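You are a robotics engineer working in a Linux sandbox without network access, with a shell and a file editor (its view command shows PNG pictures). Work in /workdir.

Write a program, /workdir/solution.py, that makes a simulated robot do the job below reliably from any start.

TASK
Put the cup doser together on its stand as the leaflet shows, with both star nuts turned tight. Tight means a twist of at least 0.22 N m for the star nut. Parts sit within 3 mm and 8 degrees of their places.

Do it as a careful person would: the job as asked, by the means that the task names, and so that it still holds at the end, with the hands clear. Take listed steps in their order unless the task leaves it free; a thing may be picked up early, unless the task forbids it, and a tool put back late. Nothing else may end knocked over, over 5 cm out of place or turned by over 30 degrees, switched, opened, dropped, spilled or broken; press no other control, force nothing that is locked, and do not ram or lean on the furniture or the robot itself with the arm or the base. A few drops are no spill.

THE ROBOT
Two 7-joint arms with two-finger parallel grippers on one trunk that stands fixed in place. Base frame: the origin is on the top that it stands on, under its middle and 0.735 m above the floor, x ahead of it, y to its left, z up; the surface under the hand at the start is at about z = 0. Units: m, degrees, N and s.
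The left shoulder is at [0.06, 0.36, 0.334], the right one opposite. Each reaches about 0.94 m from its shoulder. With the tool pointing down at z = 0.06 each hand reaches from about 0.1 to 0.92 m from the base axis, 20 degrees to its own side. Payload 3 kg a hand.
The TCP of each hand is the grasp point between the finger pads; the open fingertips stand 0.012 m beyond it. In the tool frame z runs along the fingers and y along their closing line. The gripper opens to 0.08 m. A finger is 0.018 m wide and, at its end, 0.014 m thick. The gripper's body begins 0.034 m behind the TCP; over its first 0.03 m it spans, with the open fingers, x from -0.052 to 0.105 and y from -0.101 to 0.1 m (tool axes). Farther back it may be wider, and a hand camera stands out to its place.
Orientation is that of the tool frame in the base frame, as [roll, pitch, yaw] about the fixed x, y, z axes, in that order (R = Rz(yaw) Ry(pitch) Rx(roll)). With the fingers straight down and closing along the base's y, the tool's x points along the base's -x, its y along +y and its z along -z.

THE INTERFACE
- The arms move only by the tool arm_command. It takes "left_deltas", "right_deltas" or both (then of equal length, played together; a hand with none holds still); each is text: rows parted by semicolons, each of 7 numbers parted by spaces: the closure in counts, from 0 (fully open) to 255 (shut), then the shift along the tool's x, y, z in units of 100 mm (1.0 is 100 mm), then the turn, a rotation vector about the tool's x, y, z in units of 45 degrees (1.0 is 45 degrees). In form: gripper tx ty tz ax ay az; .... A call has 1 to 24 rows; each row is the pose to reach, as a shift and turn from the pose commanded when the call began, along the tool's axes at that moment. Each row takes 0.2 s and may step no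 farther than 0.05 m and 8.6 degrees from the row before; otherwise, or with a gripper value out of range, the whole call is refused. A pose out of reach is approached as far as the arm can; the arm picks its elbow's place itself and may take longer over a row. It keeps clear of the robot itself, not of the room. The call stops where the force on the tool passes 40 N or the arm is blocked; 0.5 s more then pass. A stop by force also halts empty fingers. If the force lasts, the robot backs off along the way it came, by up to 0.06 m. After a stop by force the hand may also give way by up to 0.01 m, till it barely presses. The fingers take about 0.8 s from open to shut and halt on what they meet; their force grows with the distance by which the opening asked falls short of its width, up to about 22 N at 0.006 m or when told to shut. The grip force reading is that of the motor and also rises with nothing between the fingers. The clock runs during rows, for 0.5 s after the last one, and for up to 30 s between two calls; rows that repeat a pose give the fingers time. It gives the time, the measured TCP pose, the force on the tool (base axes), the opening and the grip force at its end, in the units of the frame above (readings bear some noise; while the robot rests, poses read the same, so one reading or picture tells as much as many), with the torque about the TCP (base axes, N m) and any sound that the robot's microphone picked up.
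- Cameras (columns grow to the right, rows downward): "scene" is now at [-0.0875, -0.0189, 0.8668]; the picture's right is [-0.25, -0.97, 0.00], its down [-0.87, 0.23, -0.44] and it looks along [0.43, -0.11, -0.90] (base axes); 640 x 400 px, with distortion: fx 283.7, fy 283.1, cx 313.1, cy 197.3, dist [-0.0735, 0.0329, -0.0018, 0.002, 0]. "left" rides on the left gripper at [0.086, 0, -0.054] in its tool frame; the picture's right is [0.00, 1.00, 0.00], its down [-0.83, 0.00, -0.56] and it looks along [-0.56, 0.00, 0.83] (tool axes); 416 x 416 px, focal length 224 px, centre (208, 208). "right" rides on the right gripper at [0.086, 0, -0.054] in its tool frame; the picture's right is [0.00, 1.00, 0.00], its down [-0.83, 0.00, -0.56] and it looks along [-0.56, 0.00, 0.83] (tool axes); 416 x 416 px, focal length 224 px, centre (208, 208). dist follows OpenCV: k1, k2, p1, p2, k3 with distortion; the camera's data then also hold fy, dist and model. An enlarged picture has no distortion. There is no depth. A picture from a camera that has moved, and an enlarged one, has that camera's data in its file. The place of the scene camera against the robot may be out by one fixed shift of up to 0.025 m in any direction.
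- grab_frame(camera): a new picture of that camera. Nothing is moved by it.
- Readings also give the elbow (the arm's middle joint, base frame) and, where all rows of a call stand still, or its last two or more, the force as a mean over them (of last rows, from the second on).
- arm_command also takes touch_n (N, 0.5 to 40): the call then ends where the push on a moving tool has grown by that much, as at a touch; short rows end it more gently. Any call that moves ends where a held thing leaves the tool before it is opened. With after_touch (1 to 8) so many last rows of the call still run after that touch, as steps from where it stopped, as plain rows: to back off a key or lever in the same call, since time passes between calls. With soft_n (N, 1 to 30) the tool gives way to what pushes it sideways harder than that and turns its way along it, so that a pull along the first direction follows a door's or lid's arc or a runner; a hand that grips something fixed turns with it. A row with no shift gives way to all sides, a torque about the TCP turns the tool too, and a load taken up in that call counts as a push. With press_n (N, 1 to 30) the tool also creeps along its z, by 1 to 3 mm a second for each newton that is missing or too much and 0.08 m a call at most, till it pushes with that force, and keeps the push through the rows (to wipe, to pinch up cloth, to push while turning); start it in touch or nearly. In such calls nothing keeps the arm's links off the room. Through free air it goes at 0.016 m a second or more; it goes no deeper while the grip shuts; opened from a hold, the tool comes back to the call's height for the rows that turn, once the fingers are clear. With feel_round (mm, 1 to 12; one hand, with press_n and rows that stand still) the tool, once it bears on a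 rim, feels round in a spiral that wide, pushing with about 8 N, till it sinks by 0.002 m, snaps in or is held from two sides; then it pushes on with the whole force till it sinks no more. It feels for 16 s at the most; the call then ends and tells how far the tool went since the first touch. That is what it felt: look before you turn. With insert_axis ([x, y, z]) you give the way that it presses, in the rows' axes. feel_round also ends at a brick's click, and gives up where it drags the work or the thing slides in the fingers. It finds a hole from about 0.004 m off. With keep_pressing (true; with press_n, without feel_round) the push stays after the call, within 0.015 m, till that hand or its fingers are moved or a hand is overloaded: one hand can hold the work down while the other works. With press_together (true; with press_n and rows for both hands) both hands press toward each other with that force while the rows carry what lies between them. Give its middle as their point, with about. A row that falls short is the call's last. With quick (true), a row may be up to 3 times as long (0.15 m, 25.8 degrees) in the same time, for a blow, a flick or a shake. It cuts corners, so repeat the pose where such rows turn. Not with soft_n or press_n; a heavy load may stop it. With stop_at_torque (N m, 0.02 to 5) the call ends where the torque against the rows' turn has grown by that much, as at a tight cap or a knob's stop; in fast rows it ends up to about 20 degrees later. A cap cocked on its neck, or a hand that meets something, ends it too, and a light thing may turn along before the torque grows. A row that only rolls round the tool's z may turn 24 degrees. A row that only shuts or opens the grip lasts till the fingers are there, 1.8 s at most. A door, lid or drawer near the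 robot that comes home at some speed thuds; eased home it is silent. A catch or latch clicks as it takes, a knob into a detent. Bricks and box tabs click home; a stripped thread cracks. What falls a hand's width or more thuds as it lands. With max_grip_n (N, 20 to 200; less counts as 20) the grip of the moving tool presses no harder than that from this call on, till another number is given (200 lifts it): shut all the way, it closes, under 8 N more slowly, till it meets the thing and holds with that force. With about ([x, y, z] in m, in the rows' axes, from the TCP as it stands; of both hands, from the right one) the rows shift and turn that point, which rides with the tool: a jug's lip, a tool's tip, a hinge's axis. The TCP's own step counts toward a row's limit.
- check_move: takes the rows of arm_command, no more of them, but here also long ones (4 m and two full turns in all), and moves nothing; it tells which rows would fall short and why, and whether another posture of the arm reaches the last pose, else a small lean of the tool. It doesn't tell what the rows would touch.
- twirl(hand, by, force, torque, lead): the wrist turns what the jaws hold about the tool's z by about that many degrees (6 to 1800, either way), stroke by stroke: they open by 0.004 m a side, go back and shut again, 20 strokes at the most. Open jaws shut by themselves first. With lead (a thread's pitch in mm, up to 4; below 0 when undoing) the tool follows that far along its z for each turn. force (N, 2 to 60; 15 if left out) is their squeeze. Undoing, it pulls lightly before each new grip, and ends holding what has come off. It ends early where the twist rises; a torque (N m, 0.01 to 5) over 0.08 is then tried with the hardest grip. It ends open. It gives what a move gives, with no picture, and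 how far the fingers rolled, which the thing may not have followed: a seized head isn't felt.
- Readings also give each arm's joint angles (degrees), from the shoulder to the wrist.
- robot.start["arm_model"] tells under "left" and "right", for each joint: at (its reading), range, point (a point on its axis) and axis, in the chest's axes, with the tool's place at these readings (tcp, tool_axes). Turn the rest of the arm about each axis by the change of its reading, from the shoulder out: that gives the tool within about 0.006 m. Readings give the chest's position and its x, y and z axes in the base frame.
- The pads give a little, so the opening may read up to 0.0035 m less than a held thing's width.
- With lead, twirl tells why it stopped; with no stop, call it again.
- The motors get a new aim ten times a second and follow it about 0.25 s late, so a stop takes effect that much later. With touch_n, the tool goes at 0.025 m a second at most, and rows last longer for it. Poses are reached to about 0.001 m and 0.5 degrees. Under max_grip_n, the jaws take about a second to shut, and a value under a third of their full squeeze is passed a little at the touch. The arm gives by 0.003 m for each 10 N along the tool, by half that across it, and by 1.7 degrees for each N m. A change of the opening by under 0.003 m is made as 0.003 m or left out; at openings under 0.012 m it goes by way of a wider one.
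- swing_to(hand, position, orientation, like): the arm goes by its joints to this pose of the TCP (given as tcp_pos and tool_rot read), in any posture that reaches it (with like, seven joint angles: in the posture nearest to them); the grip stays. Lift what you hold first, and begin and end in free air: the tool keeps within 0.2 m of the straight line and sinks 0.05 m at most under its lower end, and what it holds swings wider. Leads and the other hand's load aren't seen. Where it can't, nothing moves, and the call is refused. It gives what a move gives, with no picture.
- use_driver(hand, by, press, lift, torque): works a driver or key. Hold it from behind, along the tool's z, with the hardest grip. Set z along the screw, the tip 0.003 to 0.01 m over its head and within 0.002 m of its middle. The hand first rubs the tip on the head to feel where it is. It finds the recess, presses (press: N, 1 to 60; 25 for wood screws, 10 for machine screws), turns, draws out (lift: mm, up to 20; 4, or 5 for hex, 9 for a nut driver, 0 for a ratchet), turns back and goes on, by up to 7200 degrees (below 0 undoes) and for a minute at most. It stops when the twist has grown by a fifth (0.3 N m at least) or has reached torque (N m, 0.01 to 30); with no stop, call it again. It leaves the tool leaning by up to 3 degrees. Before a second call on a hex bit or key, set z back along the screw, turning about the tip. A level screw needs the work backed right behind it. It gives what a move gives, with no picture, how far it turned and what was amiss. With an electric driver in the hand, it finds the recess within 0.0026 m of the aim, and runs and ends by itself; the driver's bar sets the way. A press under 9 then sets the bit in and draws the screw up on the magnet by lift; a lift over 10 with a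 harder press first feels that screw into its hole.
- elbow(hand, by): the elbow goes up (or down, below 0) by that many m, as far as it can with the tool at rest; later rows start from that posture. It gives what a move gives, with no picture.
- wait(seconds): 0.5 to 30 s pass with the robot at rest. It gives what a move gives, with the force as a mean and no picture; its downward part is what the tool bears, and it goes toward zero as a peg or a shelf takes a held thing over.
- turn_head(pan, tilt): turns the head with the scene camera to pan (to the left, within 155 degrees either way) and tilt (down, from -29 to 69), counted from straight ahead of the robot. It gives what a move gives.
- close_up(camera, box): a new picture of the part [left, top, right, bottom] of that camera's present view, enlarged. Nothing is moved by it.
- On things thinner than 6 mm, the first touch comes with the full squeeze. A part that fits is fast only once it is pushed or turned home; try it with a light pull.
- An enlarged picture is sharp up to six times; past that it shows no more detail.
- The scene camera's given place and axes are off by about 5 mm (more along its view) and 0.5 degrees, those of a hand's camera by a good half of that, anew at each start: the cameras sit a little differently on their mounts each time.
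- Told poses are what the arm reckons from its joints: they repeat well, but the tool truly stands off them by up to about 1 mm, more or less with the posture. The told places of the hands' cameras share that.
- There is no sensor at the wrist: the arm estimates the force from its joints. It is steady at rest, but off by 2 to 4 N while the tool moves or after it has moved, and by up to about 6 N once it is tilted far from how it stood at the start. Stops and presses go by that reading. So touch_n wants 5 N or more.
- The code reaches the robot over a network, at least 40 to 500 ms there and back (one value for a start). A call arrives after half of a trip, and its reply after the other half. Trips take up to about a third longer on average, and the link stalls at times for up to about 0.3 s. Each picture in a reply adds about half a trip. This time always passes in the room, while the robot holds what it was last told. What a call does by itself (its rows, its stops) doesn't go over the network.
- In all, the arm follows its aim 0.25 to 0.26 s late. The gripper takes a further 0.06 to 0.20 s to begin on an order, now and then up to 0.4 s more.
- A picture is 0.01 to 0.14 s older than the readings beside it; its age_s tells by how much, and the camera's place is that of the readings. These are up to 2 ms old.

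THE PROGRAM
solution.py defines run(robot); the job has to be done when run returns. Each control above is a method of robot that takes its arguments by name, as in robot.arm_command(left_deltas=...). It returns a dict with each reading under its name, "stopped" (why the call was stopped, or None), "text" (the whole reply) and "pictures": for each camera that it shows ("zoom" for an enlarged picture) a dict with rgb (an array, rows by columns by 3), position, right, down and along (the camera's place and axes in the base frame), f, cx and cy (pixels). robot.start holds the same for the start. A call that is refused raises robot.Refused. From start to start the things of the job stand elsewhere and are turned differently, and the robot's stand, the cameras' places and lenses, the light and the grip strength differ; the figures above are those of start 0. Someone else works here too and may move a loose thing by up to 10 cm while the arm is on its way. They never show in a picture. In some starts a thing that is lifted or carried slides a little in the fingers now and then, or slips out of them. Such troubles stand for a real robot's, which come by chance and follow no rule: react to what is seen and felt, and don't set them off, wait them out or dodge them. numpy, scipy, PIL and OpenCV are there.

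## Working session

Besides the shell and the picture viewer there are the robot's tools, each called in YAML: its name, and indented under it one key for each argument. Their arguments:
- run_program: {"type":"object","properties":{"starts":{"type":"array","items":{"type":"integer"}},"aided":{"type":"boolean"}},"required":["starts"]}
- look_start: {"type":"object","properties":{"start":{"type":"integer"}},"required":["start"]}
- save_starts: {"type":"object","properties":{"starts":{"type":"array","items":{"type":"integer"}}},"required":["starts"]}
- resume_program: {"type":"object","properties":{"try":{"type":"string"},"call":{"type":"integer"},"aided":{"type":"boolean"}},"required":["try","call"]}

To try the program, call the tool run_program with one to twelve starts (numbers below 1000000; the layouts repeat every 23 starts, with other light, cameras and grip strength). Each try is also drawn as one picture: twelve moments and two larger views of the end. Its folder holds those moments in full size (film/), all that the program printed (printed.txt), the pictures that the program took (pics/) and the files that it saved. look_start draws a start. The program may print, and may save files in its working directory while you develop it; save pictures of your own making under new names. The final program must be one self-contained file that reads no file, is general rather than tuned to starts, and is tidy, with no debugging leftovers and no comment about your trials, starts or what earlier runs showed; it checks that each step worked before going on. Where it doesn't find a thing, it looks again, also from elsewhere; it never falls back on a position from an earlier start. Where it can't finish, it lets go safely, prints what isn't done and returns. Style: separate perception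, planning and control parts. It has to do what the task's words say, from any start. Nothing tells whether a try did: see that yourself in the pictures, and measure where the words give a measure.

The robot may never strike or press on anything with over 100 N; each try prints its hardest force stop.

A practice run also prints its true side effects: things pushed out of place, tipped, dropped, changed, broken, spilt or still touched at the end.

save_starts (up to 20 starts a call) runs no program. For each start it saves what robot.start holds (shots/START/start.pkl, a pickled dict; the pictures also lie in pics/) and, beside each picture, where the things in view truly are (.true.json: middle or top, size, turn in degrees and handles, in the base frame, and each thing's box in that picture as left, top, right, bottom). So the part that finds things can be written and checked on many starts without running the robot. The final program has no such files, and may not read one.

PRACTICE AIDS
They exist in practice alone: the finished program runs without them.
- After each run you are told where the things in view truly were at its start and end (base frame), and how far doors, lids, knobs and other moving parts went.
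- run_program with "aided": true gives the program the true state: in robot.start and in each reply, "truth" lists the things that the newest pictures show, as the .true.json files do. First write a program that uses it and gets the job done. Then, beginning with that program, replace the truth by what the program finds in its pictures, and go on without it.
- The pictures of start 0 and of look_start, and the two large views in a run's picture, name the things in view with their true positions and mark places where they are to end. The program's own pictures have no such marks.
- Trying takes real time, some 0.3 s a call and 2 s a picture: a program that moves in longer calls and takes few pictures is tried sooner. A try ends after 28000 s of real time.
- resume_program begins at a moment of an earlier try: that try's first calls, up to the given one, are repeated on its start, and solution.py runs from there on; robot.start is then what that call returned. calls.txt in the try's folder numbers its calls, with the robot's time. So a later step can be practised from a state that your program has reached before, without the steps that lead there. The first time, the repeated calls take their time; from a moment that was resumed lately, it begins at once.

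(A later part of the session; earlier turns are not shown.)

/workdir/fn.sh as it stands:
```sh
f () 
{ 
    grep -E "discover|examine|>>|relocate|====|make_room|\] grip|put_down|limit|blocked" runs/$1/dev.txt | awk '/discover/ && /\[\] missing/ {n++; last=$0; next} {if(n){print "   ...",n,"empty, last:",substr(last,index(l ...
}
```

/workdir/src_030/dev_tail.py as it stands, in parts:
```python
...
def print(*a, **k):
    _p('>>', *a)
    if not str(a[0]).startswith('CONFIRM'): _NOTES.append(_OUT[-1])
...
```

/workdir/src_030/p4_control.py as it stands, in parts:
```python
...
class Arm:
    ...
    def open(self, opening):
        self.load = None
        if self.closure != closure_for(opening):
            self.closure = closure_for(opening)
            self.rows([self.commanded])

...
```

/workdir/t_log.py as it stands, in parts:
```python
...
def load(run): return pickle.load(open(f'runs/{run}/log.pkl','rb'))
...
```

run_program:
  starts: [230,231,232,233,234,235,236,237,238,239,240,251]

```text
start 230: the program ran to its end; ended at 2284 s after 1364 calls; force stops 0; side effects: none; picture: runs/030_start230/film.png
truly, at the start (base frame, m): thrust ring middle [0.231, 0.03, 0.005], turned -116.0 degrees; cup disc middle [0.434, 0.091, 0.013], turned -88.0 degrees; liner disc middle [0.417, -0.481, 0.013], turned -91.0 degrees; dosing cup middle [0.399, 0.228, 0.019], turned 143.0 degrees; dosing cup middle [0.122, 0.216, 0.019], turned 88.0 degrees; cup liner middle [0.2, -0.183, 0.02], turned 78.0 degrees; dosing cup middle [0.272, 0.153, 0.019], turned -29.0 degrees; cup liner middle [0.571, -0.486, 0.02], turned -121.0 degrees; dosing cup middle [0.211, -0.058, 0.019], turned 106.0 degrees; dosing cup middle [0.593, 0.1, 0.019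], turned -73.0 degrees; cup liner middle [0.238, -0.35, 0.02], turned -174.0 degrees; dosing cup middle [0.624, 0.166, 0.019], turned 16.0 degrees; cup liner middle [0.524, -0.35, 0.02], turned -103.0 degrees; post sleeve middle [0.525, -0.218, 0.036], turned 23.0 degrees; leaf scraper middle [0.181, -0.121, 0.01], turned -1.0 degrees; star nut middle [0.502, -0.285, 0.011], turned -108.0 degrees
truly, at the end (base frame, m): cup disc middle [0.39, -0.19, 0.039], turned -90.0 degrees; liner disc middle [0.39, -0.19, 0.079], turned -30.0 degrees; dosing cup middle [0.438, -0.218, 0.037], turned 39.0 degrees; dosing cup middle [0.343, -0.217, 0.037], turned -141.0 degrees; cup liner middle [0.391, -0.135, 0.062], turned 124.0 degrees; cup liner middle [0.438, -0.218, 0.062], turned 19.0 degrees; cup liner middle [0.438, -0.162, 0.062], turned 151.0 degrees; dosing cup middle [0.343, -0.163, 0.037], turned 15.0 degrees; cup liner middle [0.212, -0.189, 0.02], turned 103.0 degrees; dosing cup middle [0.438, -0.163, 0.037], turned 17.0 degrees; cup liner middle [0.39, -0.245, 0.062], turned -82.0 degrees; post sleeve middle [0.39, -0.302, 0.048], turned 55.0 degrees; leaf scraper middle [0.314, 0.017, 0.01], turned -60.0 degrees; star nut middle [0.42, -0.041, 0.011], turned 180.0 degrees; star nut middle [0.342, -0.16, 0.086], turned 37.0 degrees
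[1330] >> Trying again: the left hand was stopped on its way.
[1335] >> Trying again: the left hand was stopped on its way.
[1340] >> Trying again: the left hand was stopped on its way.
[1345] >> Not finished: the left hand was stopped on its way. Still to be fitted: cup liner, cup liner, scraper, star nut, star nut. 32 [1364] END real 3553 cpu 1030

start 231: the program ran to its end; ended at 1506 s after 759 calls; force stops 0; side effects: none; picture: runs/030_start231/film.png
truly, at the start (base frame, m): thrust ring middle [0.247, -0.254, 0.005], turned -90.0 degrees; cup disc middle [0.304, 0.161, 0.013], turned -179.0 degrees; dose spacer middle [0.195, -0.167, 0.007], turned -100.0 degrees; liner disc middle [0.389, -0.325, 0.013], turned 76.0 degrees; dosing cup middle [0.236, -0.053, 0.019], turned 85.0 degrees; cup liner middle [0.494, -0.122, 0.02], turned -167.0 degrees; dosing cup middle [0.502, 0.226, 0.019], turned -83.0 degrees; cup liner middle [0.614, -0.584, 0.02], turned -126.0 degrees; dosing cup middle [0.197, 0.003, 0.019], turned -172.0 degrees; cup liner middle [0.624, -0.408, 0.02], turned -41.0 degrees; dosing cup middle [0.335, 0.043, 0.019], turned 10.0 degrees; cup liner middle [0.447, -0.568, 0.02], turned 107.0 degrees; dosing cup middle [0.156, 0.182, 0.019], turned -22.0 degrees; cup liner middle [0.418, -0.47, 0.02], turned -64.0 degrees; dosing cup middle [0.5, 0.135, 0.019], turned -121.0 degrees; cup liner middle [0.528, -0.294, 0.02], turned -50.0 degrees
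truly, at the end (base frame, m): cup disc middle [0.39, -0.09, 0.039], turned 150.0 degrees; liner disc middle [0.39, -0.09, 0.079], turned 90.0 degrees; cup liner middle [0.391, -0.145, 0.062], turned -77.0 degrees; dosing cup middle [0.438, -0.063, 0.037], turned 39.0 degrees; cup liner middle [0.343, -0.062, 0.062], turned -36.0 degrees; dosing cup middle [0.343, -0.063, 0.037], turned 129.0 degrees; cup liner middle [0.437, -0.117, 0.062], turned -70.0 degrees; dosing cup middle [0.391, -0.145, 0.037], turned -142.0 degrees; cup liner middle [0.39, -0.035, 0.062], turned -179.0 degrees; dosing cup middle [0.343, -0.118, 0.037], turned -82.0 degrees; cup liner middle [0.342, -0.118, 0.062], turned -63.0 degrees; dosing cup middle [0.437, -0.118, 0.038], turned -45.0 degrees; cup liner middle [0.438, -0.063, 0.062], turned -21.0 degrees; post sleeve middle [0.391, -0.202, 0.048], turned -93.0 degrees; leaf scraper middle [0.391, -0.171, 0.093], turned -92.0 degrees; star nut middle [0.39, -0.09, 0.103], turned 133.0 degrees
[752] >> The cup doser is assembled. 1 [759] END real 1816 cpu 117

start 232: the program ran to its end; ended at 1193 s after 578 calls; force stops 1, the hardest at 40 N; side effects: doser cup is still touched; picture: runs/030_start232/film.png
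truly, at the start (base frame, m): thrust ring middle [0.298, 0.388, 0.005], turned 120.0 degrees; cup disc middle [0.425, 0.155, 0.013], turned -90.0 degrees; dose spacer middle [0.535, -0.195, 0.007], turned -125.0 degrees; liner disc middle [0.391, -0.316, 0.013], turned -104.0 degrees; dosing cup middle [0.386, 0.329, 0.019], turned -37.0 degrees; cup liner middle [0.451, -0.564, 0.02], turned -121.0 degrees; dosing cup middle [0.216, 0.223, 0.019], turned 153.0 degrees; dosing cup middle [0.179, 0.122, 0.019], turned -27.0 degrees; cup liner middle [0.445, -0.469, 0.02], turned 40.0 degrees; dosing cup middle [0.569, 0.207, 0.019], turned -59.0 degrees; cup liner middle [0.233, -0.217, 0.02], turned 103.0 degrees; dosing cup middle [0.275, 0.31, 0.019], turned -85.0 degrees; cup liner middle [0.219, -0.389, 0.02], turned 124.0 degrees; dosing cup middle [0.263, 0.129, 0.019], turned 97.0 degrees; cup liner middle [0.62, -0.521, 0.02], turned -78.0 degrees; post sleeve middle [0.608, -0.434, 0.036], turned -111.0 degrees
truly, at the end (base frame, m): cup disc middle [0.39, -0.09, 0.039], turned -90.0 degrees; dose spacer middle [0.535, -0.195, 0.007], turned -125.0 degrees; liner disc middle [0.391, -0.316, 0.013], turned -104.0 degrees; dosing cup middle [0.39, -0.036, 0.037], turned 135.0 degrees; cup liner middle [0.451, -0.564, 0.02], turned -121.0 degrees; dosing cup middle [0.075, -0.95, 0.445], turned -76.0 degrees; dosing cup middle [0.438, -0.064, 0.037], turned -88.0 degrees; cup liner middle [0.445, -0.469, 0.02], turned 40.0 degrees; dosing cup middle [0.437, -0.118, 0.037], turned -143.0 degrees; cup liner middle [0.233, -0.217, 0.02], turned 103.0 degrees; dosing cup middle [0.343, -0.063, 0.037], turned 76.0 degrees; cup liner middle [0.219, -0.389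, 0.02], turned 124.0 degrees; dosing cup middle [0.389, -0.145, 0.037], turned 36.0 degrees; cup liner middle [0.62, -0.521, 0.02], turned -78.0 degrees; post sleeve middle [0.39, -0.202, 0.048], turned -70.0 degrees; leaf scraper middle [0.184, 0.008, 0.01], turned 31.0 degrees
[568] >> Trying again: the dosing cup cannot be gripped where it lies.
[568] >> Trying again: the dosing cup cannot be gripped where it lies.
[568] >> Trying again: the dosing cup cannot be gripped where it lies.
[568] >> Not finished: the dosing cup cannot be gripped where it lies. Still to be fitted: dosing cup, dose spacer, liner disc, cup liner, cup liner, cup liner, cup liner, cup liner, cup liner, scraper, star nut, star nut. 11 [577] END real 2180 cpu 507

start 233: the program ran to its end; ended at 1965 s after 885 calls; force stops 0; side effects: none; picture: runs/030_start233/film.png
truly, at the start (base frame, m): thrust ring middle [0.022, 0.219, 0.005], turned 47.0 degrees; cup disc middle [0.351, 0.269, 0.013], turned -76.0 degrees; dose spacer middle [0.003, -0.121, 0.007], turned 58.0 degrees; liner disc middle [0.295, -0.254, 0.013], turned -83.0 degrees; dosing cup middle [0.175, 0.144, 0.019], turned -59.0 degrees; cup liner middle [0.2, -0.091, 0.02], turned 156.0 degrees; dosing cup middle [0.605, 0.446, 0.019], turned 7.0 degrees; cup liner middle [0.375, -0.379, 0.02], turned 167.0 degrees; dosing cup middle [0.292, 0.565, 0.019], turned -37.0 degrees; cup liner middle [0.33, -0.463, 0.02], turned 175.0 degrees; dosing cup middle [0.434, 0.436, 0.019], turned -38.0 degrees; cup liner middle [0.433, -0.371, 0.02], turned -105.0 degrees; cup liner middle [0.505, -0.344, 0.02], turned -78.0 degrees; dosing cup middle [0.332, 0.409, 0.019], turned -171.0 degrees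; cup liner middle [0.471, -0.482, 0.02], turned 100.0 degrees; post sleeve middle [0.374, -0.124, 0.036], turned -6.0 degrees
truly, at the end (base frame, m): cup disc middle [0.34, 0.06, 0.039], turned -90.0 degrees; liner disc middle [0.34, 0.06, 0.079], turned -90.0 degrees; dosing cup middle [0.341, 0.005, 0.037], turned -121.0 degrees; cup liner middle [0.341, 0.005, 0.062], turned 172.0 degrees; dosing cup middle [0.388, 0.033, 0.037], turned 34.0 degrees; cup liner middle [0.293, 0.087, 0.064], turned -74.0 degrees; dosing cup middle [0.34, 0.115, 0.037], turned 100.0 degrees; cup liner middle [0.293, 0.032, 0.062], turned -6.0 degrees; dosing cup middle [0.387, 0.088, 0.037], turned 51.0 degrees; cup liner middle [0.34, 0.116, 0.062], turned -41.0 degrees; dosing cup middle [0.293, 0.032, 0.037], turned 137.0 degrees; cup liner middle [0.388, 0.033, 0.062], turned -2.0 degrees; dosing cup middle [0.292, 0.087, 0.037], turned -136.0 degrees; cup liner middle [0.387, 0.088, 0.062], turned 145.0 degrees; post sleeve middle [0.34, -0.053, 0.048], turned 25.0 degrees; leaf scraper middle [0.341, -0.021, 0.093], turned -91.0 degrees
[880] >> The cup doser is assembled. 1 [885] END real 2205 cpu 158

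start 234: the program ran to its end; ended at 1805 s after 887 calls; force stops 0; side effects: none; picture: runs/030_start234/film.png
truly, at the start (base frame, m): thrust ring middle [0.219, 0.104, 0.005], turned -69.0 degrees; cup disc middle [0.375, 0.253, 0.013], turned 88.0 degrees; dose spacer middle [0.671, -0.251, 0.007], turned -15.0 degrees; liner disc middle [0.445, -0.286, 0.013], turned -86.0 degrees; dosing cup middle [0.536, 0.391, 0.019], turned -65.0 degrees; cup liner middle [0.218, -0.282, 0.02], turned 117.0 degrees; dosing cup middle [0.243, 0.259, 0.019], turned 107.0 degrees; cup liner middle [0.382, -0.486, 0.02], turned -27.0 degrees; dosing cup middle [0.091, 0.2, 0.019], turned 24.0 degrees; cup liner middle [0.301, -0.179, 0.02], turned 130.0 degrees; dosing cup middle [0.11, 0.029, 0.019], turned 16.0 degrees; cup liner middle [0.174, -0.108, 0.02], turned 80.0 degrees; dosing cup middle [0.42, 0.4, 0.019], turned -135.0 degrees; cup liner middle [0.279, -0.326, 0.02], turned 17.0 degrees; dosing cup middle [0.299, 0.43, 0.019], turned 157.0 degrees; cup liner middle [0.219, -0.506, 0.02], turned -50.0 degrees
truly, at the end (base frame, m): cup disc middle [0.39, 0.01, 0.039], turned 90.0 degrees; liner disc middle [0.39, 0.01, 0.079], turned -30.0 degrees; dosing cup middle [0.438, -0.018, 0.037], turned -20.0 degrees; cup liner middle [0.391, 0.065, 0.062], turned 148.0 degrees; cup liner middle [0.39, -0.045, 0.062], turned 32.0 degrees; dosing cup middle [0.343, 0.037, 0.037], turned 104.0 degrees; cup liner middle [0.438, -0.018, 0.062], turned 69.0 degrees; dosing cup middle [0.391, -0.045, 0.037], turned -42.0 degrees; cup liner middle [0.438, 0.037, 0.062], turned 95.0 degrees; dosing cup middle [0.437, 0.037, 0.037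], turned -31.0 degrees; cup liner middle [0.343, 0.037, 0.062], turned -1.0 degrees; dosing cup middle [0.343, -0.017, 0.037], turned 51.0 degrees; cup liner middle [0.343, -0.017, 0.062], turned 15.0 degrees; post sleeve middle [0.389, -0.102, 0.048], turned 17.0 degrees; leaf scraper middle [0.39, -0.071, 0.093], turned -91.0 degrees; star nut middle [0.39, -0.102, 0.114], turned -174.0 degrees
[309] >> Trying again: the right hand cannot go in that way.
[366] >> Trying again: the right hand cannot go in that way.
[882] >> The cup doser is assembled. 3 [887] END real 2094 cpu 164

start 235: the program ran to its end; ended at 2821 s after 1439 calls; force stops 0; side effects: none; picture: runs/030_start235/film.png
truly, at the start (base frame, m): thrust ring middle [0.271, 0.395, 0.005], turned 13.0 degrees; cup disc middle [0.401, 0.336, 0.013], turned -82.0 degrees; dose spacer middle [0.114, -0.179, 0.007], turned 89.0 degrees; liner disc middle [0.441, -0.192, 0.013], turned 9.0 degrees; dosing cup middle [0.237, 0.088, 0.019], turned -105.0 degrees; cup liner middle [0.305, -0.251, 0.02], turned 125.0 degrees; cup liner middle [0.138, 0.04, 0.02], turned -3.0 degrees; dosing cup middle [0.464, 0.627, 0.019], turned -125.0 degrees; cup liner middle [0.291, -0.314, 0.02], turned 149.0 degrees; cup liner middle [0.182, -0.075, 0.02], turned 144.0 degrees; dosing cup middle [0.481, 0.5, 0.019], turned 86.0 degrees; cup liner middle [0.541, -0.409, 0.02], turned 21.0 degrees; dosing cup middle [0.285, 0.469, 0.019], turned -140.0 degrees; cup liner middle [0.605, -0.326, 0.02], turned -35.0 degrees; post sleeve middle [0.521, 0.063, 0.036], turned 100.0 degrees; leaf scraper middle [0.534, 0.196, 0.01], turned -68.0 degrees
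truly, at the end (base frame, m): thrust ring middle [0.39, 0.11, 0.021], turned 148.0 degrees; cup disc middle [0.39, 0.11, 0.039], turned -89.0 degrees; liner disc middle [0.39, 0.11, 0.079], turned 30.0 degrees; cup liner middle [0.438, 0.083, 0.063], turned -112.0 degrees; dosing cup middle [0.344, 0.082, 0.037], turned -137.0 degrees; cup liner middle [0.343, 0.082, 0.062], turned -163.0 degrees; dosing cup middle [0.438, 0.083, 0.037], turned 69.0 degrees; cup liner middle [0.438, 0.138, 0.062], turned 164.0 degrees; cup liner middle [0.391, 0.055, 0.062], turned -173.0 degrees; dosing cup middle [0.342, 0.137, 0.037], turned 174.0 degrees; cup liner middle [0.343, 0.137, 0.062], turned 116.0 degrees; dosing cup middle [0.438, 0.138, 0.037], turned 128.0 degrees; cup liner middle [0.39, 0.165, 0.062], turned 28.0 degrees; post sleeve middle [0.39, -0.002, 0.048], turned 76.0 degrees; leaf scraper middle [0.538, 0.29, 0.013], turned -39.0 degrees; star nut middle [0.189, 0.155, 0.011], turned -50.0 degrees
[1033] >> Trying again: the cup liner slipped out of the fingers.
[1133] >> Trying again: the scraper slipped out of the fingers.
[1282] >> Trying again: no scraper was found.
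[1432] >> Not finished: no scraper was found. Still to be fitted: scraper, star nut, star nut. 8 [1439] END real 3670 cpu 976

start 236: the program ran to its end; ended at 2034 s after 1184 calls; force stops 0; side effects: none; picture: runs/030_start236/film.png
truly, at the start (base frame, m): cup disc middle [0.373, 0.233, 0.013], turned -68.0 degrees; dose spacer middle [0.509, -0.096, 0.007], turned 172.0 degrees; liner disc middle [0.239, -0.431, 0.013], turned -117.0 degrees; dosing cup middle [0.575, 0.355, 0.019], turned -156.0 degrees; cup liner middle [0.395, -0.415, 0.02], turned -2.0 degrees; dosing cup middle [0.227, 0.279, 0.019], turned -100.0 degrees; cup liner middle [0.38, -0.308, 0.02], turned 171.0 degrees; dosing cup middle [0.518, 0.468, 0.019], turned -164.0 degrees; cup liner middle [0.629, -0.301, 0.02], turned -25.0 degrees; dosing cup middle [0.205, 0.381, 0.019], turned 143.0 degrees; cup liner middle [0.528, -0.498, 0.02], turned -153.0 degrees; dosing cup middle [0.487, 0.385, 0.019], turned -48.0 degrees; cup liner middle [0.264, -0.16, 0.02], turned 68.0 degrees; dosing cup middle [0.42, 0.411, 0.019], turned -80.0 degrees; cup liner middle [0.323, -0.268, 0.02], turned 103.0 degrees; post sleeve middle [0.158, -0.088, 0.036], turned -102.0 degrees
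truly, at the end (base frame, m): cup disc middle [0.39, 0.01, 0.039], turned -150.0 degrees; liner disc middle [0.39, 0.01, 0.079], turned 150.0 degrees; dosing cup middle [0.39, -0.045, 0.037], turned -47.0 degrees; cup liner middle [0.343, 0.037, 0.062], turned 87.0 degrees; dosing cup middle [0.342, -0.017, 0.037], turned -41.0 degrees; cup liner middle [0.438, 0.038, 0.062], turned 172.0 degrees; dosing cup middle [0.438, 0.037, 0.037], turned -71.0 degrees; cup liner middle [0.343, -0.017, 0.062], turned -10.0 degrees; dosing cup middle [0.343, 0.037, 0.037], turned -51.0 degrees; cup liner middle [0.391, 0.065, 0.062], turned -91.0 degrees; dosing cup middle [0.438, -0.018, 0.037], turned -3.0 degrees; cup liner middle [0.39, -0.045, 0.062], turned 96.0 degrees; dosing cup middle [0.391, 0.065, 0.037], turned 70.0 degrees; cup liner middle [0.438, -0.018, 0.062], turned -167.0 degrees; post sleeve middle [0.39, -0.102, 0.048], turned -118.0 degrees; leaf scraper middle [0.389, -0.071, 0.093], turned -89.0 degrees
[1098] >> Trying again: the star nut could not be taken.
[1124] >> Trying again: the star nut could not be taken.
[1150] >> Trying again: the star nut could not be taken.
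[1176] >> Not finished: the star nut could not be taken. Still to be fitted: star nut. 12 [1183] END real 3203 cpu 727

start 237: the program ran to its end; ended at 1743 s after 869 calls; force stops 0; side effects: none; picture: runs/030_start237/film.png
truly, at the start (base frame, m): thrust ring middle [0.229, 0.107, 0.005], turned 63.0 degrees; cup disc middle [0.376, 0.368, 0.013], turned -87.0 degrees; dose spacer middle [0.254, -0.163, 0.007], turned -19.0 degrees; liner disc middle [0.404, -0.168, 0.013], turned -91.0 degrees; dosing cup middle [0.178, -0.002, 0.019], turned 168.0 degrees; cup liner middle [0.14, -0.085, 0.02], turned 37.0 degrees; dosing cup middle [0.363, 0.55, 0.019], turned 47.0 degrees; cup liner middle [0.156, -0.252, 0.02], turned 86.0 degrees; dosing cup middle [0.292, 0.572, 0.019], turned 90.0 degrees; cup liner middle [0.213, -0.244, 0.02], turned -174.0 degrees; dosing cup middle [0.704, 0.37, 0.019], turned 36.0 degrees; cup liner middle [0.422, -0.405, 0.02], turned 91.0 degrees; dosing cup middle [0.514, 0.595, 0.019], turned -163.0 degrees; cup liner middle [0.323, -0.304, 0.02], turned 137.0 degrees; dosing cup middle [0.202, 0.413, 0.019], turned -10.0 degrees; cup liner middle [0.483, -0.35, 0.02], turned -2.0 degrees
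truly, at the end (base frame, m): cup disc middle [0.39, 0.11, 0.039], turned -90.0 degrees; liner disc middle [0.39, 0.11, 0.079], turned -89.0 degrees; dosing cup middle [0.39, 0.055, 0.038], turned 154.0 degrees; cup liner middle [0.438, 0.083, 0.063], turned -38.0 degrees; dosing cup middle [0.391, 0.165, 0.037], turned -178.0 degrees; cup liner middle [0.343, 0.081, 0.062], turned -80.0 degrees; dosing cup middle [0.343, 0.137, 0.037], turned -84.0 degrees; cup liner middle [0.343, 0.137, 0.062], turned 136.0 degrees; dosing cup middle [0.438, 0.083, 0.037], turned 80.0 degrees; cup liner middle [0.39, 0.165, 0.062], turned 150.0 degrees; dosing cup middle [0.437, 0.137, 0.037], turned -88.0 degrees; cup liner middle [0.39, 0.055, 0.062], turned 164.0 degrees; dosing cup middle [0.343, 0.082, 0.037], turned -48.0 degrees; cup liner middle [0.437, 0.138, 0.062], turned 38.0 degrees; post sleeve middle [0.39, -0.002, 0.048], turned -54.0 degrees; leaf scraper middle [0.391, 0.029, 0.093], turned -92.0 degrees
[255] >> Trying again: the dosing cup is no longer where it was.
[863] >> The cup doser is assembled. 2 [869] END real 2001 cpu 150

start 238: the program ran to its end; ended at 1716 s after 834 calls; force stops 0; side effects: none; picture: runs/030_start238/film.png
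truly, at the start (base frame, m): thrust ring middle [0.197, -0.015, 0.005], turned -102.0 degrees; cup disc middle [0.427, 0.187, 0.013], turned -55.0 degrees; dose spacer middle [0.324, -0.519, 0.007], turned 55.0 degrees; liner disc middle [0.393, -0.39, 0.013], turned -87.0 degrees; dosing cup middle [0.128, -0.026, 0.019], turned -72.0 degrees; cup liner middle [0.272, -0.339, 0.02], turned 39.0 degrees; dosing cup middle [0.216, -0.113, 0.019], turned 24.0 degrees; dosing cup middle [0.292, 0.347, 0.019], turned 155.0 degrees; cup liner middle [0.333, -0.251, 0.02], turned 175.0 degrees; dosing cup middle [0.106, 0.069, 0.019], turned 88.0 degrees; cup liner middle [0.594, -0.514, 0.02], turned 72.0 degrees; dosing cup middle [0.49, 0.418, 0.019], turned 13.0 degrees; cup liner middle [0.472, -0.512, 0.02], turned -131.0 degrees; dosing cup middle [0.368, 0.409, 0.019], turned -130.0 degrees; cup liner middle [0.473, -0.634, 0.02], turned -45.0 degrees; post sleeve middle [0.656, -0.376, 0.036], turned 76.0 degrees
truly, at the end (base frame, m): cup disc middle [0.39, -0.09, 0.039], turned -90.0 degrees; liner disc middle [0.39, -0.09, 0.079], turned -30.0 degrees; dosing cup middle [0.343, -0.062, 0.037], turned -28.0 degrees; cup liner middle [0.343, -0.063, 0.062], turned 144.0 degrees; cup liner middle [0.343, -0.118, 0.062], turned -88.0 degrees; cup liner middle [0.391, -0.035, 0.062], turned 174.0 degrees; dosing cup middle [0.39, -0.145, 0.037], turned -32.0 degrees; cup liner middle [0.438, -0.117, 0.062], turned 54.0 degrees; dosing cup middle [0.439, -0.117, 0.037], turned 48.0 degrees; cup liner middle [0.39, -0.145, 0.063], turned -102.0 degrees; cup liner middle [0.438, -0.062, 0.062], turned 14.0 degrees; post sleeve middle [0.39, -0.201, 0.048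], turned 101.0 degrees; leaf scraper middle [0.39, -0.17, 0.093], turned -90.0 degrees; star nut middle [0.39, -0.202, 0.114], turned 88.0 degrees; star nut middle [0.39, -0.09, 0.103], turned -84.0 degrees; tasting cup middle [0.128, 0.9, 0.017], turned -90.0 degrees
[318] >> Trying again: the dosing cup slipped out of the fingers.
[826] >> The cup doser is assembled. 2 [833] END real 2382 cpu 298

start 239: the program ran to its end; ended at 1953 s after 1004 calls; force stops 1, the hardest at 47 N; side effects: none; picture: runs/030_start239/film.png
truly, at the start (base frame, m): thrust ring middle [0.235, -0.188, 0.005], turned -62.0 degrees; cup disc middle [0.433, 0.1, 0.013], turned -18.0 degrees; dose spacer middle [0.225, -0.323, 0.007], turned 34.0 degrees; liner disc middle [0.407, -0.497, 0.013], turned 89.0 degrees; dosing cup middle [0.159, -0.064, 0.019], turned 20.0 degrees; cup liner middle [0.559, -0.514, 0.02], turned -76.0 degrees; dosing cup middle [0.334, -0.042, 0.019], turned 105.0 degrees; dosing cup middle [0.273, -0.011, 0.019], turned -88.0 degrees; cup liner middle [0.555, -0.634, 0.02], turned 145.0 degrees; dosing cup middle [0.441, 0.286, 0.019], turned 161.0 degrees; cup liner middle [0.364, -0.744, 0.02], turned -25.0 degrees; dosing cup middle [0.074, 0.124, 0.019], turned -125.0 degrees; cup liner middle [0.308, -0.65, 0.02], turned 56.0 degrees; dosing cup middle [0.219, 0.104, 0.019], turned 20.0 degrees; cup liner middle [0.399, -0.653, 0.02], turned 84.0 degrees; post sleeve middle [0.532, -0.307, 0.036], turned -140.0 degrees
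truly, at the end (base frame, m): cup disc middle [0.39, -0.19, 0.039], turned -29.0 degrees; liner disc middle [0.39, -0.19, 0.079], turned 151.0 degrees; cup liner middle [0.392, -0.245, 0.062], turned -47.0 degrees; dosing cup middle [0.391, -0.245, 0.037], turned -61.0 degrees; cup liner middle [0.344, -0.219, 0.062], turned -30.0 degrees; cup liner middle [0.439, -0.217, 0.062], turned 146.0 degrees; dosing cup middle [0.389, -0.135, 0.037], turned -17.0 degrees; cup liner middle [0.389, -0.135, 0.062], turned 66.0 degrees; dosing cup middle [0.343, -0.219, 0.037], turned 85.0 degrees; cup liner middle [0.342, -0.164, 0.062], turned -152.0 degrees; dosing cup middle [0.342, -0.164, 0.037], turned 83.0 degrees; cup liner middle [0.438, -0.162, 0.062], turned 160.0 degrees; post sleeve middle [0.391, -0.302, 0.048], turned -80.0 degrees; leaf scraper middle [0.391, -0.271, 0.093], turned -92.0 degrees; star nut middle [0.39, -0.302, 0.114], turned 132.0 degrees; star nut middle [0.39, -0.19, 0.103], turned -171.0 degrees
[890] >> Trying again: the star nut is no longer where it was.
[908] >> Trying again: the star nut is no longer where it was.
[914] >> Trying again: the star nut cannot be gripped where it lies.
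[999] >> The cup doser is assembled. 6 [1003] END real 2515 cpu 369

start 240: the program ran to its end; ended at 1908 s after 953 calls; force stops 0; side effects: none; picture: runs/030_start240/film.png
truly, at the start (base frame, m): thrust ring middle [0.233, -0.059, 0.005], turned -9.0 degrees; cup disc middle [0.429, 0.09, 0.013], turned -97.0 degrees; dose spacer middle [0.105, -0.145, 0.007], turned 164.0 degrees; liner disc middle [0.396, -0.438, 0.013], turned -6.0 degrees; dosing cup middle [0.272, 0.102, 0.019], turned -9.0 degrees; cup liner middle [0.319, -0.756, 0.02], turned -71.0 degrees; dosing cup middle [0.085, -0.01, 0.019], turned 28.0 degrees; cup liner middle [0.203, -0.326, 0.02], turned 30.0 degrees; dosing cup middle [0.39, 0.33, 0.019], turned 172.0 degrees; dosing cup middle [0.491, 0.249, 0.019], turned -120.0 degrees; dosing cup middle [0.278, 0.008, 0.019], turned -125.0 degrees; dosing cup middle [0.58, 0.128, 0.019], turned -12.0 degrees; cup liner middle [0.564, -0.548, 0.02], turned -111.0 degrees; post sleeve middle [0.386, -0.614, 0.036], turned -177.0 degrees; leaf scraper middle [0.533, -0.255, 0.01], turned -61.0 degrees; star nut middle [0.232, -0.246, 0.011], turned -172.0 degrees
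truly, at the end (base frame, m): cup disc middle [0.39, -0.19, 0.039], turned -150.0 degrees; liner disc middle [0.39, -0.19, 0.079], turned 30.0 degrees; cup liner middle [0.438, -0.162, 0.062], turned 9.0 degrees; dosing cup middle [0.343, -0.218, 0.037], turned 33.0 degrees; cup liner middle [0.438, -0.218, 0.062], turned -146.0 degrees; dosing cup middle [0.343, -0.163, 0.037], turned -111.0 degrees; cup liner middle [0.343, -0.218, 0.062], turned -49.0 degrees; dosing cup middle [0.391, -0.135, 0.037], turned -104.0 degrees; cup liner middle [0.39, -0.135, 0.062], turned 154.0 degrees; cup liner middle [0.343, -0.163, 0.062], turned -21.0 degrees; dosing cup middle [0.438, -0.218, 0.037], turned -104.0 degrees; cup liner middle [0.391, -0.245, 0.062], turned -83.0 degrees; post sleeve middle [0.39, -0.302, 0.048], turned -164.0 degrees; leaf scraper middle [0.391, -0.27, 0.093], turned -91.0 degrees; star nut middle [0.39, -0.302, 0.114], turned -48.0 degrees; star nut middle [0.39, -0.19, 0.103], turned 168.0 degrees
[543] >> Trying again: the cup liner slipped out of the fingers.
[944] >> The cup doser is assembled. 2 [953] END real 2218 cpu 208

start 251: the program ran to its end; ended at 1980 s after 874 calls; force stops 0; side effects: none; picture: runs/030_start251/film.png
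truly, at the start (base frame, m): thrust ring middle [0.626, 0.268, 0.005], turned -97.0 degrees; cup disc middle [0.419, 0.249, 0.013], turned -59.0 degrees; dose spacer middle [0.119, -0.231, 0.007], turned -20.0 degrees; liner disc middle [0.45, -0.276, 0.013], turned -96.0 degrees; cup liner middle [0.196, -0.229, 0.02], turned -94.0 degrees; dosing cup middle [0.144, 0.163, 0.019], turned -24.0 degrees; cup liner middle [0.317, -0.345, 0.02], turned -116.0 degrees; dosing cup middle [0.394, 0.422, 0.019], turned -103.0 degrees; cup liner middle [0.17, -0.162, 0.02], turned -88.0 degrees; dosing cup middle [0.224, 0.204, 0.019], turned -100.0 degrees; cup liner middle [0.199, -0.288, 0.02], turned 80.0 degrees; dosing cup middle [0.458, 0.415, 0.019], turned -156.0 degrees; cup liner middle [0.381, -0.416, 0.02], turned -162.0 degrees; dosing cup middle [0.324, 0.457, 0.019], turned 74.0 degrees; cup liner middle [0.608, -0.284, 0.02], turned -34.0 degrees; post sleeve middle [0.242, -0.093, 0.036], turned 165.0 degrees
truly, at the end (base frame, m): thrust ring middle [0.391, 0.011, 0.021], turned -89.0 degrees; cup disc middle [0.39, 0.01, 0.039], turned -90.0 degrees; liner disc middle [0.39, 0.01, 0.079], turned -91.0 degrees; dosing cup middle [0.343, 0.038, 0.037], turned 66.0 degrees; cup liner middle [0.438, -0.018, 0.062], turned -28.0 degrees; cup liner middle [0.439, 0.037, 0.062], turned 41.0 degrees; dosing cup middle [0.438, -0.018, 0.037], turned -76.0 degrees; cup liner middle [0.39, -0.045, 0.062], turned -72.0 degrees; cup liner middle [0.343, -0.017, 0.062], turned 132.0 degrees; dosing cup middle [0.39, -0.045, 0.037], turned -8.0 degrees; cup liner middle [0.343, 0.038, 0.062], turned -40.0 degrees; dosing cup middle [0.343, -0.017, 0.037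], turned -127.0 degrees; cup liner middle [0.391, 0.065, 0.062], turned 36.0 degrees; post sleeve middle [0.39, -0.102, 0.048], turned -179.0 degrees; leaf scraper middle [0.39, -0.07, 0.093], turned -91.0 degrees; star nut middle [0.39, 0.01, 0.103], turned 170.0 degrees
[282] >> Trying again: the right arm was stopped on its way.
[346] >> Trying again: the dosing cup slipped out of the fingers.
[867] >> The cup doser is assembled. 3 [874] END real 2227 cpu 166
```

```bash
cd /workdir; f(){ grep -E "discover|examine|>>|relocate|====|make_room|\] grip|put_down|limit|blocked" runs/$1/dev.txt | awk '/discover/ && /\[\] missing/ {n++; last=$0; next} {if(n){print "   ...",n,"empty, last:",substr(last,index(last,"missing")); n=0} print}' | sed 's/ real=.*//; s/ q \[.*//; s/discover \[\([0-9]*\)[^]]*\]/discover p\1/' | cut -c1-${3:-150}; }; declare -f f > fn.sh; f 030_start230 | grep -vE "fit_part ==== [0-8] " | head -90
```

```text
[42]   discover p4 1 ['thrust ring [0.231, 0.031]', 'cup disc [0.434, 0.092]', 'liner disc [0.417, -0.482]', 'cup liner [0.465, -0.699]', 'cup liner [
[59]   discover p15 1 ['dose spacer [0.275, -0.559]', 'cup liner [0.2, -0.528]'] missing [] cpu 0
[59] relocate star nut [0.189, -0.423] t=127.5
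[73] grip right star nut [0.189, -0.423] cost 22.1 tilt 52
[79] put_down  t=163.7
[83] >> Trying again: the star nut slipped out of the fingers.
   ... 1 empty, last: missing ['star nut'] cpu 12
[96] examine star nut [0.393, -0.099] lean 90 t=181.2
[101] examine star nut [0.418, -0.32] lean 90 t=220.4
[105] examine star nut [0.393, -0.122] lean 90 t=224.3
[109] examine star nut [0.34, -0.1] lean 90 t=229.2
[113] examine star nut [0.303, -0.101] lean 90 t=232.3
[117]   discover p20 3 ['star nut [0.393, -0.099] lean 90', 'star nut [0.418, -0.32] lean 90', 'star nut [0.393, -0.122] lean 90', 'star nut [0.34, -0
[117] relocate scraper [0.182, -0.12] t=235.1
[133] grip left scraper [0.182, -0.121] cost 5.4 tilt 0
[139] put_down  t=275.0
[146] relocate star nut [0.503, -0.285] t=286.8
[155] grip left star nut [0.502, -0.285] cost 19.7 tilt 24
[161] put_down  t=308.2
[170] relocate star nut [0.302, -0.116] lean 90 t=323.3
   ... 2 empty, last: missing ['star nut'] cpu 16
[180] >> Trying again: the star nut is no longer where it was.
   ... 1 empty, last: missing ['star nut'] cpu 12
[201] examine star nut [0.411, -0.313] lean 90 t=377.6
[206] examine star nut [0.401, -0.1] lean 90 t=415.2
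[210] examine star nut [0.396, -0.122] lean 90 t=420.1
[214] examine star nut [0.337, -0.101] lean 90 t=422.8
[218] examine star nut [0.369, -0.098] lean 90 t=425.9
[222] examine star nut [0.388, -0.827] lean 90 t=428.6
[227] examine star nut [0.303, -0.101] lean 90 t=436.6
[232]   discover p41 3 ['star nut [0.411, -0.313] lean 90', 'star nut [0.401, -0.1] lean 90', 'star nut [0.396, -0.122] lean 90', 'star nut [0.337, -0
[232] relocate star nut [0.3, -0.116] lean 90 t=444.1
   ... 2 empty, last: missing ['star nut'] cpu 17
[253] >> Trying again: the star nut is no longer where it was.
   ... 1 empty, last: missing ['star nut'] cpu 13
[275] examine star nut [0.424, -0.321] lean 90 t=523.9
[280] examine star nut [0.401, -0.1] lean 90 t=561.5
[284] examine star nut [0.342, -0.102] lean 90 t=566.5
[288] examine star nut [0.392, -0.122] lean 90 t=570.4
[292] examine star nut [0.303, -0.101] lean 90 t=574.5
[296]   discover p58 3 ['star nut [0.424, -0.321] lean 90', 'star nut [0.401, -0.1] lean 90', 'star nut [0.342, -0.102] lean 90', 'star nut [0.392, -0
[296] relocate star nut [0.3, -0.116] lean 90 t=577.9
   ... 2 empty, last: missing ['star nut'] cpu 14
[317] >> Trying again: the star nut is no longer where it was.
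   ... 1 empty, last: missing ['star nut'] cpu 13
[339] examine star nut [0.411, -0.313] lean 90 t=651.4
[344] examine star nut [0.399, -0.1] lean 90 t=689.0
[348] examine star nut [0.395, -0.122] lean 90 t=693.1
[352] examine star nut [0.336, -0.101] lean 90 t=695.8
[356] examine star nut [-0.026, -0.604] lean 90 t=699.3
[361] examine star nut [0.386, -0.819] lean 90 t=707.4
[367] examine star nut [0.303, -0.1] lean 90 t=714.9
[372]   discover p73 3 ['star nut [0.411, -0.313] lean 90', 'star nut [0.399, -0.1] lean 90', 'star nut [0.395, -0.122] lean 90', 'star nut [0.336, -0
[372] relocate star nut [0.3, -0.117] lean 90 t=722.3
   ... 2 empty, last: missing ['star nut'] cpu 18
[393] >> Trying again: the star nut is no longer where it was.
   ... 1 empty, last: missing ['star nut'] cpu 14
[414] examine star nut [0.417, -0.32] lean 90 t=800.3
[419] examine star nut [0.4, -0.1] lean 90 t=838.0
[423] examine star nut [0.394, -0.122] lean 90 t=842.0
[427] examine star nut [0.337, -0.101] lean 90 t=845.1
[431] examine star nut [-0.026, -0.601] lean 90 t=848.4
[437] examine star nut [0.304, -0.101] lean 90 t=856.9
[442]   discover p90 3 ['star nut [0.417, -0.32] lean 90', 'star nut [0.4, -0.1] lean 90', 'star nut [0.394, -0.122] lean 90', 'star nut [0.337, -0.10
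[442] relocate star nut [0.3, -0.116] lean 90 t=864.8
   ... 2 empty, last: missing ['star nut'] cpu 17
[463] >> Trying again: the star nut is no longer where it was.
   ... 1 empty, last: missing ['star nut'] cpu 12
[485] examine star nut [0.402, -0.1] lean 90 t=943.4
[493] examine star nut [0.418, -0.32] lean 90 t=986.0
[499] examine star nut [0.393, -0.122] lean 90 t=992.8
[507] examine star nut [0.337, -0.101] lean 90 t=1001.1
[511] examine star nut [0.303, -0.101] lean 90 t=1003.7
[515] examine star nut [-0.025, -0.597] lean 90 t=1006.4
[529] examine star nut [0.388, -0.826] lean 90 t=1028.1
[537]   discover p106 3 ['star nut [0.402, -0.1] lean 90', 'star nut [0.418, -0.32] lean 90', 'star nut [0.393, -0.122] lean 90', 'star nut [0.337, -0
   ... 9 empty, last: missing ['star nut'] cpu 1
[583] examine star nut [-0.025, 0.058] lean 90 t=1145.6
[587]   discover p125 3 ['star nut [-0.025, 0.058] lean 90'] missing ['star nut'] cpu 5
   ... 5 empty, last: missing ['star nut'] cpu 2
[621] examine star nut [-0.089, -0.246] lean 90 t=1220.1
[630] >> Trying again: there is no clear way for the right arm.
[646] grip left post sleeve [0.525, -0.218] cost 25.5 tilt 0
[672] grip left thrust ring [0.231, 0.03] cost 67.0 tilt 0
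[677] >> Trying again: the thrust ring slipped out of the fingers.
[712] examine thrust ring [0.23, 0.031] t=1372.1
[720]   discover p145 1 ['thrust ring [0.23, 0.031]'] missing [] cpu 1
[725] grip right thrust ring [0.23, 0.031] cost 67.8 tilt 0
[749] grip right cup disc [0.434, 0.092] cost 42.3 tilt 0
[754]   discover p161 1 ['cup disc [0.488, 0.167]'] missing [] cpu 3
```

```bash
cd /workdir && . ./fn.sh; f 030_start230 | tail -32 | cut -c1-170; sed -n '/^\[73\] grip/,/^\[83\] >>/p' runs/030_start230/dev.txt | cut -c1-200; grep -E "sight star nut" runs/030_start230/dev.txt | sed -n '5,16p' | cut -c1-150
```

```text
[1071] grip right dose spacer [0.274, -0.558] cost 35.5 tilt 0
[1096] fit_part ==== 10 liner disc t=1903.0
[1103] grip right liner disc [0.417, -0.481] cost 7.8 tilt 0
[1124] fit_part ==== 11 cup liner t=1937.2
[1128] grip right cup liner [0.525, -0.349] cost 20.1 tilt 0
[1152] fit_part ==== 12 cup liner t=1976.2
[1157] grip right cup liner [0.572, -0.485] cost 18.9 tilt 0
[1185] fit_part ==== 13 cup liner t=2022.3
[1191] grip right cup liner [0.465, -0.696] cost 19.2 tilt 0
[1217] fit_part ==== 14 cup liner t=2070.1
[1236] grip left cup liner [0.2, -0.182] cost 18.9 tilt 0
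[1263] fit_part ==== 15 cup liner t=2140.1
[1263] relocate cup liner [0.238, -0.35] t=2140.1
[1276] grip left cup liner [0.238, -0.349] cost 6.3 tilt 17
[1282] put_down  t=2167.0
[1300] grip left cup liner [0.209, -0.221] cost 19.1 tilt 0
[1310] >> Trying again: the left hand was stopped on its way.
[1310] fit_part ==== 15 cup liner t=2207.1
[1315] >> Trying again: the left hand was stopped on its way.
[1315] fit_part ==== 15 cup liner t=2212.8
[1320] >> Trying again: the left hand was stopped on its way.
[1320] fit_part ==== 15 cup liner t=2218.5
[1325] >> Trying again: the left hand was stopped on its way.
[1325] fit_part ==== 15 cup liner t=2224.1
[1330] >> Trying again: the left hand was stopped on its way.
[1330] fit_part ==== 15 cup liner t=2229.8
[1335] >> Trying again: the left hand was stopped on its way.
[1335] fit_part ==== 15 cup liner t=2238.4
[1340] >> Trying again: the left hand was stopped on its way.
[1340] fit_part ==== 15 cup liner t=2244.2
[1345] >> Not finished: the left hand was stopped on its way. Still to be fitted: cup liner, cup liner, scraper, star nut, star nut.
[1345] put_down  t=2250.0
[73] grip right star nut [0.189, -0.423] cost 22.1 tilt 52 q [ -7.2  13.8 -38.8 153.   20.   70.3  -3.2] t=152.2 real=319 cpu=52
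[75]   locate p18 sight star nut sup 0.69 shown 1.00 col 0.94 d [-0.14 -0.14  0.06] r [ 0.   -0.   -0.35]
[79]   fit p19 measure_load star nut sup 0.80 shown 1.00 col 0.99 d [0.38 0.07 0.04] r [-0.02  0.06 -0.06]
[79]   locate p19 measure_load star nut sup 0.80 shown 1.00 col 0.99 d [0.41 0.17 0.38] r [ 0.27 -0.05 -0.08]
[79] put_down  t=163.7 real=329 cpu=52
[83]   call arm_command right {} stopped: stopped in row 14 (right hand): the held thing left the tool [0.4087, -0.3085, 0.1813] F [-2.3, -2.1, -0.7] T [-0.03, -0.32, -0.13] w 0.0018 {'t': 171.0, 'hea
[83]   swung None right 3 [ 24.3  11.   -9.4 130.4 -10.2  87.4  -5.2] dq [-40. -20.  -7.  18.  10.   2.  12.] elbow off 0.178 err 0.3223 63.63
[83] >> Trying again: the star nut slipped out of the fingers.
[101]   locate p28 sight star nut sup 0.38 shown 0.82 col 0.65 d [-24.87  -5.57  -0.07] r [-0.01  0.   18.97]
[105]   locate p29 sight star nut sup 0.10 shown 1.00 col 0.60 d [-15.27 -10.9    0.01] r [-0.    0.01 -0.9 ]
[105]   locate p29 sight star nut sup 0.41 shown 1.00 col 0.19 d [21.87 18.14 -0.03] r [   0.      0.   -154.72]
[109]   locate p30 sight star nut sup 0.18 shown 0.88 col 0.24 d [ -8.73 -11.76  -0.01] r [ 0.   -0.    7.79]
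[109]   locate p30 sight star nut sup 0.16 shown 0.72 col 0.19 d [  9.04 -10.16  -0.05] r [ 0.01  0.01 87.84]
[113]   locate p31 sight star nut sup 0.20 shown 0.97 col 0.99 d [-10.79 -13.73  -0.03] r [0.   0.01 0.69]
[113]   locate p31 sight star nut sup 0.42 shown 0.83 col 0.89 d [-2.05  2.92 -0.03] r [   0.     -0.01 -140.46]
[117]   locate p32 sight star nut sup 0.19 shown 0.97 col 0.99 d [ 15.57 -13.27  -0.01] r [ 0.01 -0.    1.38]
[117]   locate p32 sight star nut sup 0.46 shown 1.00 col 0.93 d [10.82 -5.33  0.01] r [-0.08 -0.06 98.97]
[155]   locate p36 sight star nut sup 0.85 shown 1.00 col 1.00 d [-0.84  0.25  0.13] r [-0.    0.   -0.68]
[157]   locate p37 sight star nut sup 0.64 shown 1.00 col 0.97 d [-0.01  0.01  0.3 ] r [-0.02 -0.    0.07]
[180]   locate p40 sight star nut sup 0.16 shown 1.00 col 0.94 d [-1.87  5.06 -0.06] r [0.01 0.   1.08]
```

```bash
cd /workdir && . ./fn.sh; f 030_start230 | sed -n '/^\[754\]/,/^\[1071\]/p' | cut -c1-140; sed -n '/^\[1300\] grip/,/^\[1315\] >>/p' runs/030_start230/dev.txt | grep -v "locate\|swung" | cut -c1-220; sed -n '/^\[630\]/,/^\[646\]/p' runs/030_start230/dev.txt | cut -c1-160 | head; python3 - <<'EOF'
import pickle
L=pickle.load(open('runs/030_start230/log.pkl','rb'))
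print([(i,p['cam'],p['call']) for i,p in enumerate(L['pics']) if 1290<p['call']<1312 or 1195<p['call']<1218])
EOF
python3 t_log.py 030_start230 v.png 28 31 32 40r 22r 23r
```

```text
[754]   discover p161 1 ['cup disc [0.488, 0.167]'] missing [] cpu 3
[754] >> Trying again: the cup disc is no longer where it was.
[754] fit_part ==== 2 cup disc t=1435.3
[758] grip right cup disc [0.488, 0.168] cost 42.4 tilt 0
[779] fit_part ==== 3 dosing cup t=1470.8
[784] grip right dosing cup [0.271, 0.154] cost 13.0 tilt 0
[804] fit_part ==== 4 dosing cup t=1508.8
[809] grip right dosing cup [0.399, 0.23] cost 6.9 tilt 0
[829] fit_part ==== 5 dosing cup t=1546.7
[836] grip right dosing cup [0.624, 0.167] cost 4.8 tilt 0
[857] fit_part ==== 6 dosing cup t=1587.7
[862] grip right dosing cup [0.211, -0.057] cost 7.1 tilt 0
[881] fit_part ==== 7 dosing cup t=1621.3
[888] grip right dosing cup [0.593, 0.101] cost 19.1 tilt 0
[910] fit_part ==== 8 dosing cup t=1660.4
[910] relocate dosing cup [0.121, 0.218] t=1660.4
[915] grip right dosing cup [0.121, 0.218] cost 3.9 tilt 17
[921] put_down  t=1675.7
[945] grip left dosing cup [0.211, -0.069] cost 12.5 tilt 0
[965] fit_part ==== 9 dose spacer t=1752.1
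[981] >> Trying again: the right hand cannot go in that way.
[981] fit_part ==== 9 dose spacer t=1777.0
[987] grip right dose spacer [0.275, -0.558] cost 32.7 tilt 0
[990] >> Trying again: the right hand was stopped on its way.
[991] fit_part ==== 9 dose spacer t=1786.5
[998] >> Trying again: the right hand cannot go in that way.
[998] fit_part ==== 9 dose spacer t=1791.7
[1003] >> Trying again: the right hand cannot go in that way.
[1003] fit_part ==== 9 dose spacer t=1795.3
[1008] >> Trying again: the right hand cannot go in that way.
[1008] fit_part ==== 9 dose spacer t=1798.9
[1013] >> Trying again: the right hand cannot go in that way.
[1013] fit_part ==== 9 dose spacer t=1802.5
[1019] >> Trying again: the right hand cannot go in that way.
[1019] fit_part ==== 9 dose spacer t=1811.4
[1024] >> Trying again: the right hand cannot go in that way.
[1024] fit_part ==== 9 dose spacer t=1815.1
[1029] >> Trying again: the right hand cannot go in that way.
[1029] fit_part ==== 9 dose spacer t=1818.7
[1034] >> Trying again: the right hand cannot go in that way.
[1034] fit_part ==== 9 dose spacer t=1822.2
[1039] >> Trying again: the right hand cannot go in that way.
[1039] fit_part ==== 9 dose spacer t=1825.8
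[1044] >> Trying again: the right hand cannot go in that way.
[1044] fit_part ==== 9 dose spacer t=1829.3
[1050] >> Trying again: the right hand cannot go in that way.
[1050] fit_part ==== 9 dose spacer t=1838.1
[1055] >> Trying again: the right hand cannot go in that way.
[1055] fit_part ==== 9 dose spacer t=1843.4
[1061] >> Trying again: the right hand cannot go in that way.
[1061] fit_part ==== 9 dose spacer t=1852.5
[1071] grip right dose spacer [0.274, -0.558] cost 35.5 tilt 0
[1300] grip left cup liner [0.209, -0.221] cost 19.1 tilt 0 q [ 72.6  26.8   2.9 116.4  -2.5  37.  -42.9] t=2191.4 real=3422 cpu=1020
[1305] line_up left nudge -0.3 w 0.032 held [-0.112  -0.0349 44.3001] t=2200.5 real=3428 cpu=1020
[1309]   fit p239 measure_load cup liner sup 0.52 shown 0.84 col 0.97 d [-1.02 -0.35 -0.09] r [ 0.07 -0.16 -0.01]
[1309]   fit p239 sight_seat liner disc sup 0.67 shown 0.46 col 0.78 d [-0.01 -0.15  0.38] r [ 0.01  0.   -0.24]
[1310]   call arm_command left {'touch_n': 10} stopped: stopped in row 4 (left hand): the force on the tool changed by as much as was asked [0.3447, -0.1632, 0.1484] F [-0.8, 0.4, 1.8] T [-0.27, -0.22, -0.01] w 0.032 {'t
[1310] >> Trying again: the left hand was stopped on its way.
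[1310] fit_part ==== 15 cup liner t=2207.1 real=3437 cpu=1021
[1310] line_up left nudge -0.3 w 0.032 held [-1.1914  0.0293 44.3923] t=2207.1 real=3437 cpu=1021
[1314]   fit p240 measure_load cup liner sup 0.52 shown 0.84 col 0.97 d [-0.49 -0.19 -0.01] r [ 0.01 -0.17 -0.02]
[1314]   fit p240 sight_seat liner disc sup 0.68 shown 0.46 col 0.78 d [ 0.01 -0.18  0.39] r [ 0.01  0.   -0.22]
[1315]   call arm_command left {'touch_n': 10} stopped: stopped in row 4 (left hand): the force on the tool changed by as much as was asked [0.3448, -0.1623, 0.1485] F [-0.3, -1.4, 1.2] T [-0.06, -0.25, -0.19] w 0.032 {'
[1315] >> Trying again: the left hand was stopped on its way.
[630]   ROUTE exhausted 21.7 [-85.   5.  -5.  95.   0.  80.   0.] [ 145.  -18.    0.  172.   -2.   42. -184.] [0.03, 0.03]
[630]   ROUTE exhausted 21.7 [-85.   5.  -5.  95.   0.  80.   0.] [ 145.  -18.    0.  172.   -2.   42. -184.] [0.03, 0.03]
[630] >> Trying again: there is no clear way for the right arm.
[630] take_stock  t=1245.0 real=2545 cpu=938
[638]   fit p135 still_there thrust ring sup 0.92 shown 1.00 col 0.60 d [-0.01 -0.01 -0.  ] r [-0.01  0.    0.22]
[638]   fit p131 still_there cup disc sup 0.92 shown 1.00 col 0.73 d [0.82 0.15 0.28] r [-0.02 -0.03 -0.01]
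[638]   fit p132 still_there liner disc sup 0.82 shown 1.00 col 0.84 d [ 0.51 -0.67  0.33] r [-0.17 -0.1   0.05]
[638]   fit p133 still_there cup liner sup 0.85 shown 1.00 col 0.92 d [-0.03  0.05 -0.  ] r [-0.   -0.03 11.72]
[638]   fit p132 still_there cup liner sup 0.77 shown 1.00 col 0.93 d [ 0.99 -0.21 -0.01] r [ 0.03 -0.07  9.02]
[638]   fit p132 still_there cup liner sup 0.81 shown 1.00 col 0.93 d [-0.12 -0.09 -0.01] r [ 0.01 -0.05 11.48]
[(225, 'right', 1200), (226, 'right', 1202), (227, 'right', 1217), (237, 'left', 1300), (238, 'left', 1302), (239, 'left', 1309)]
```

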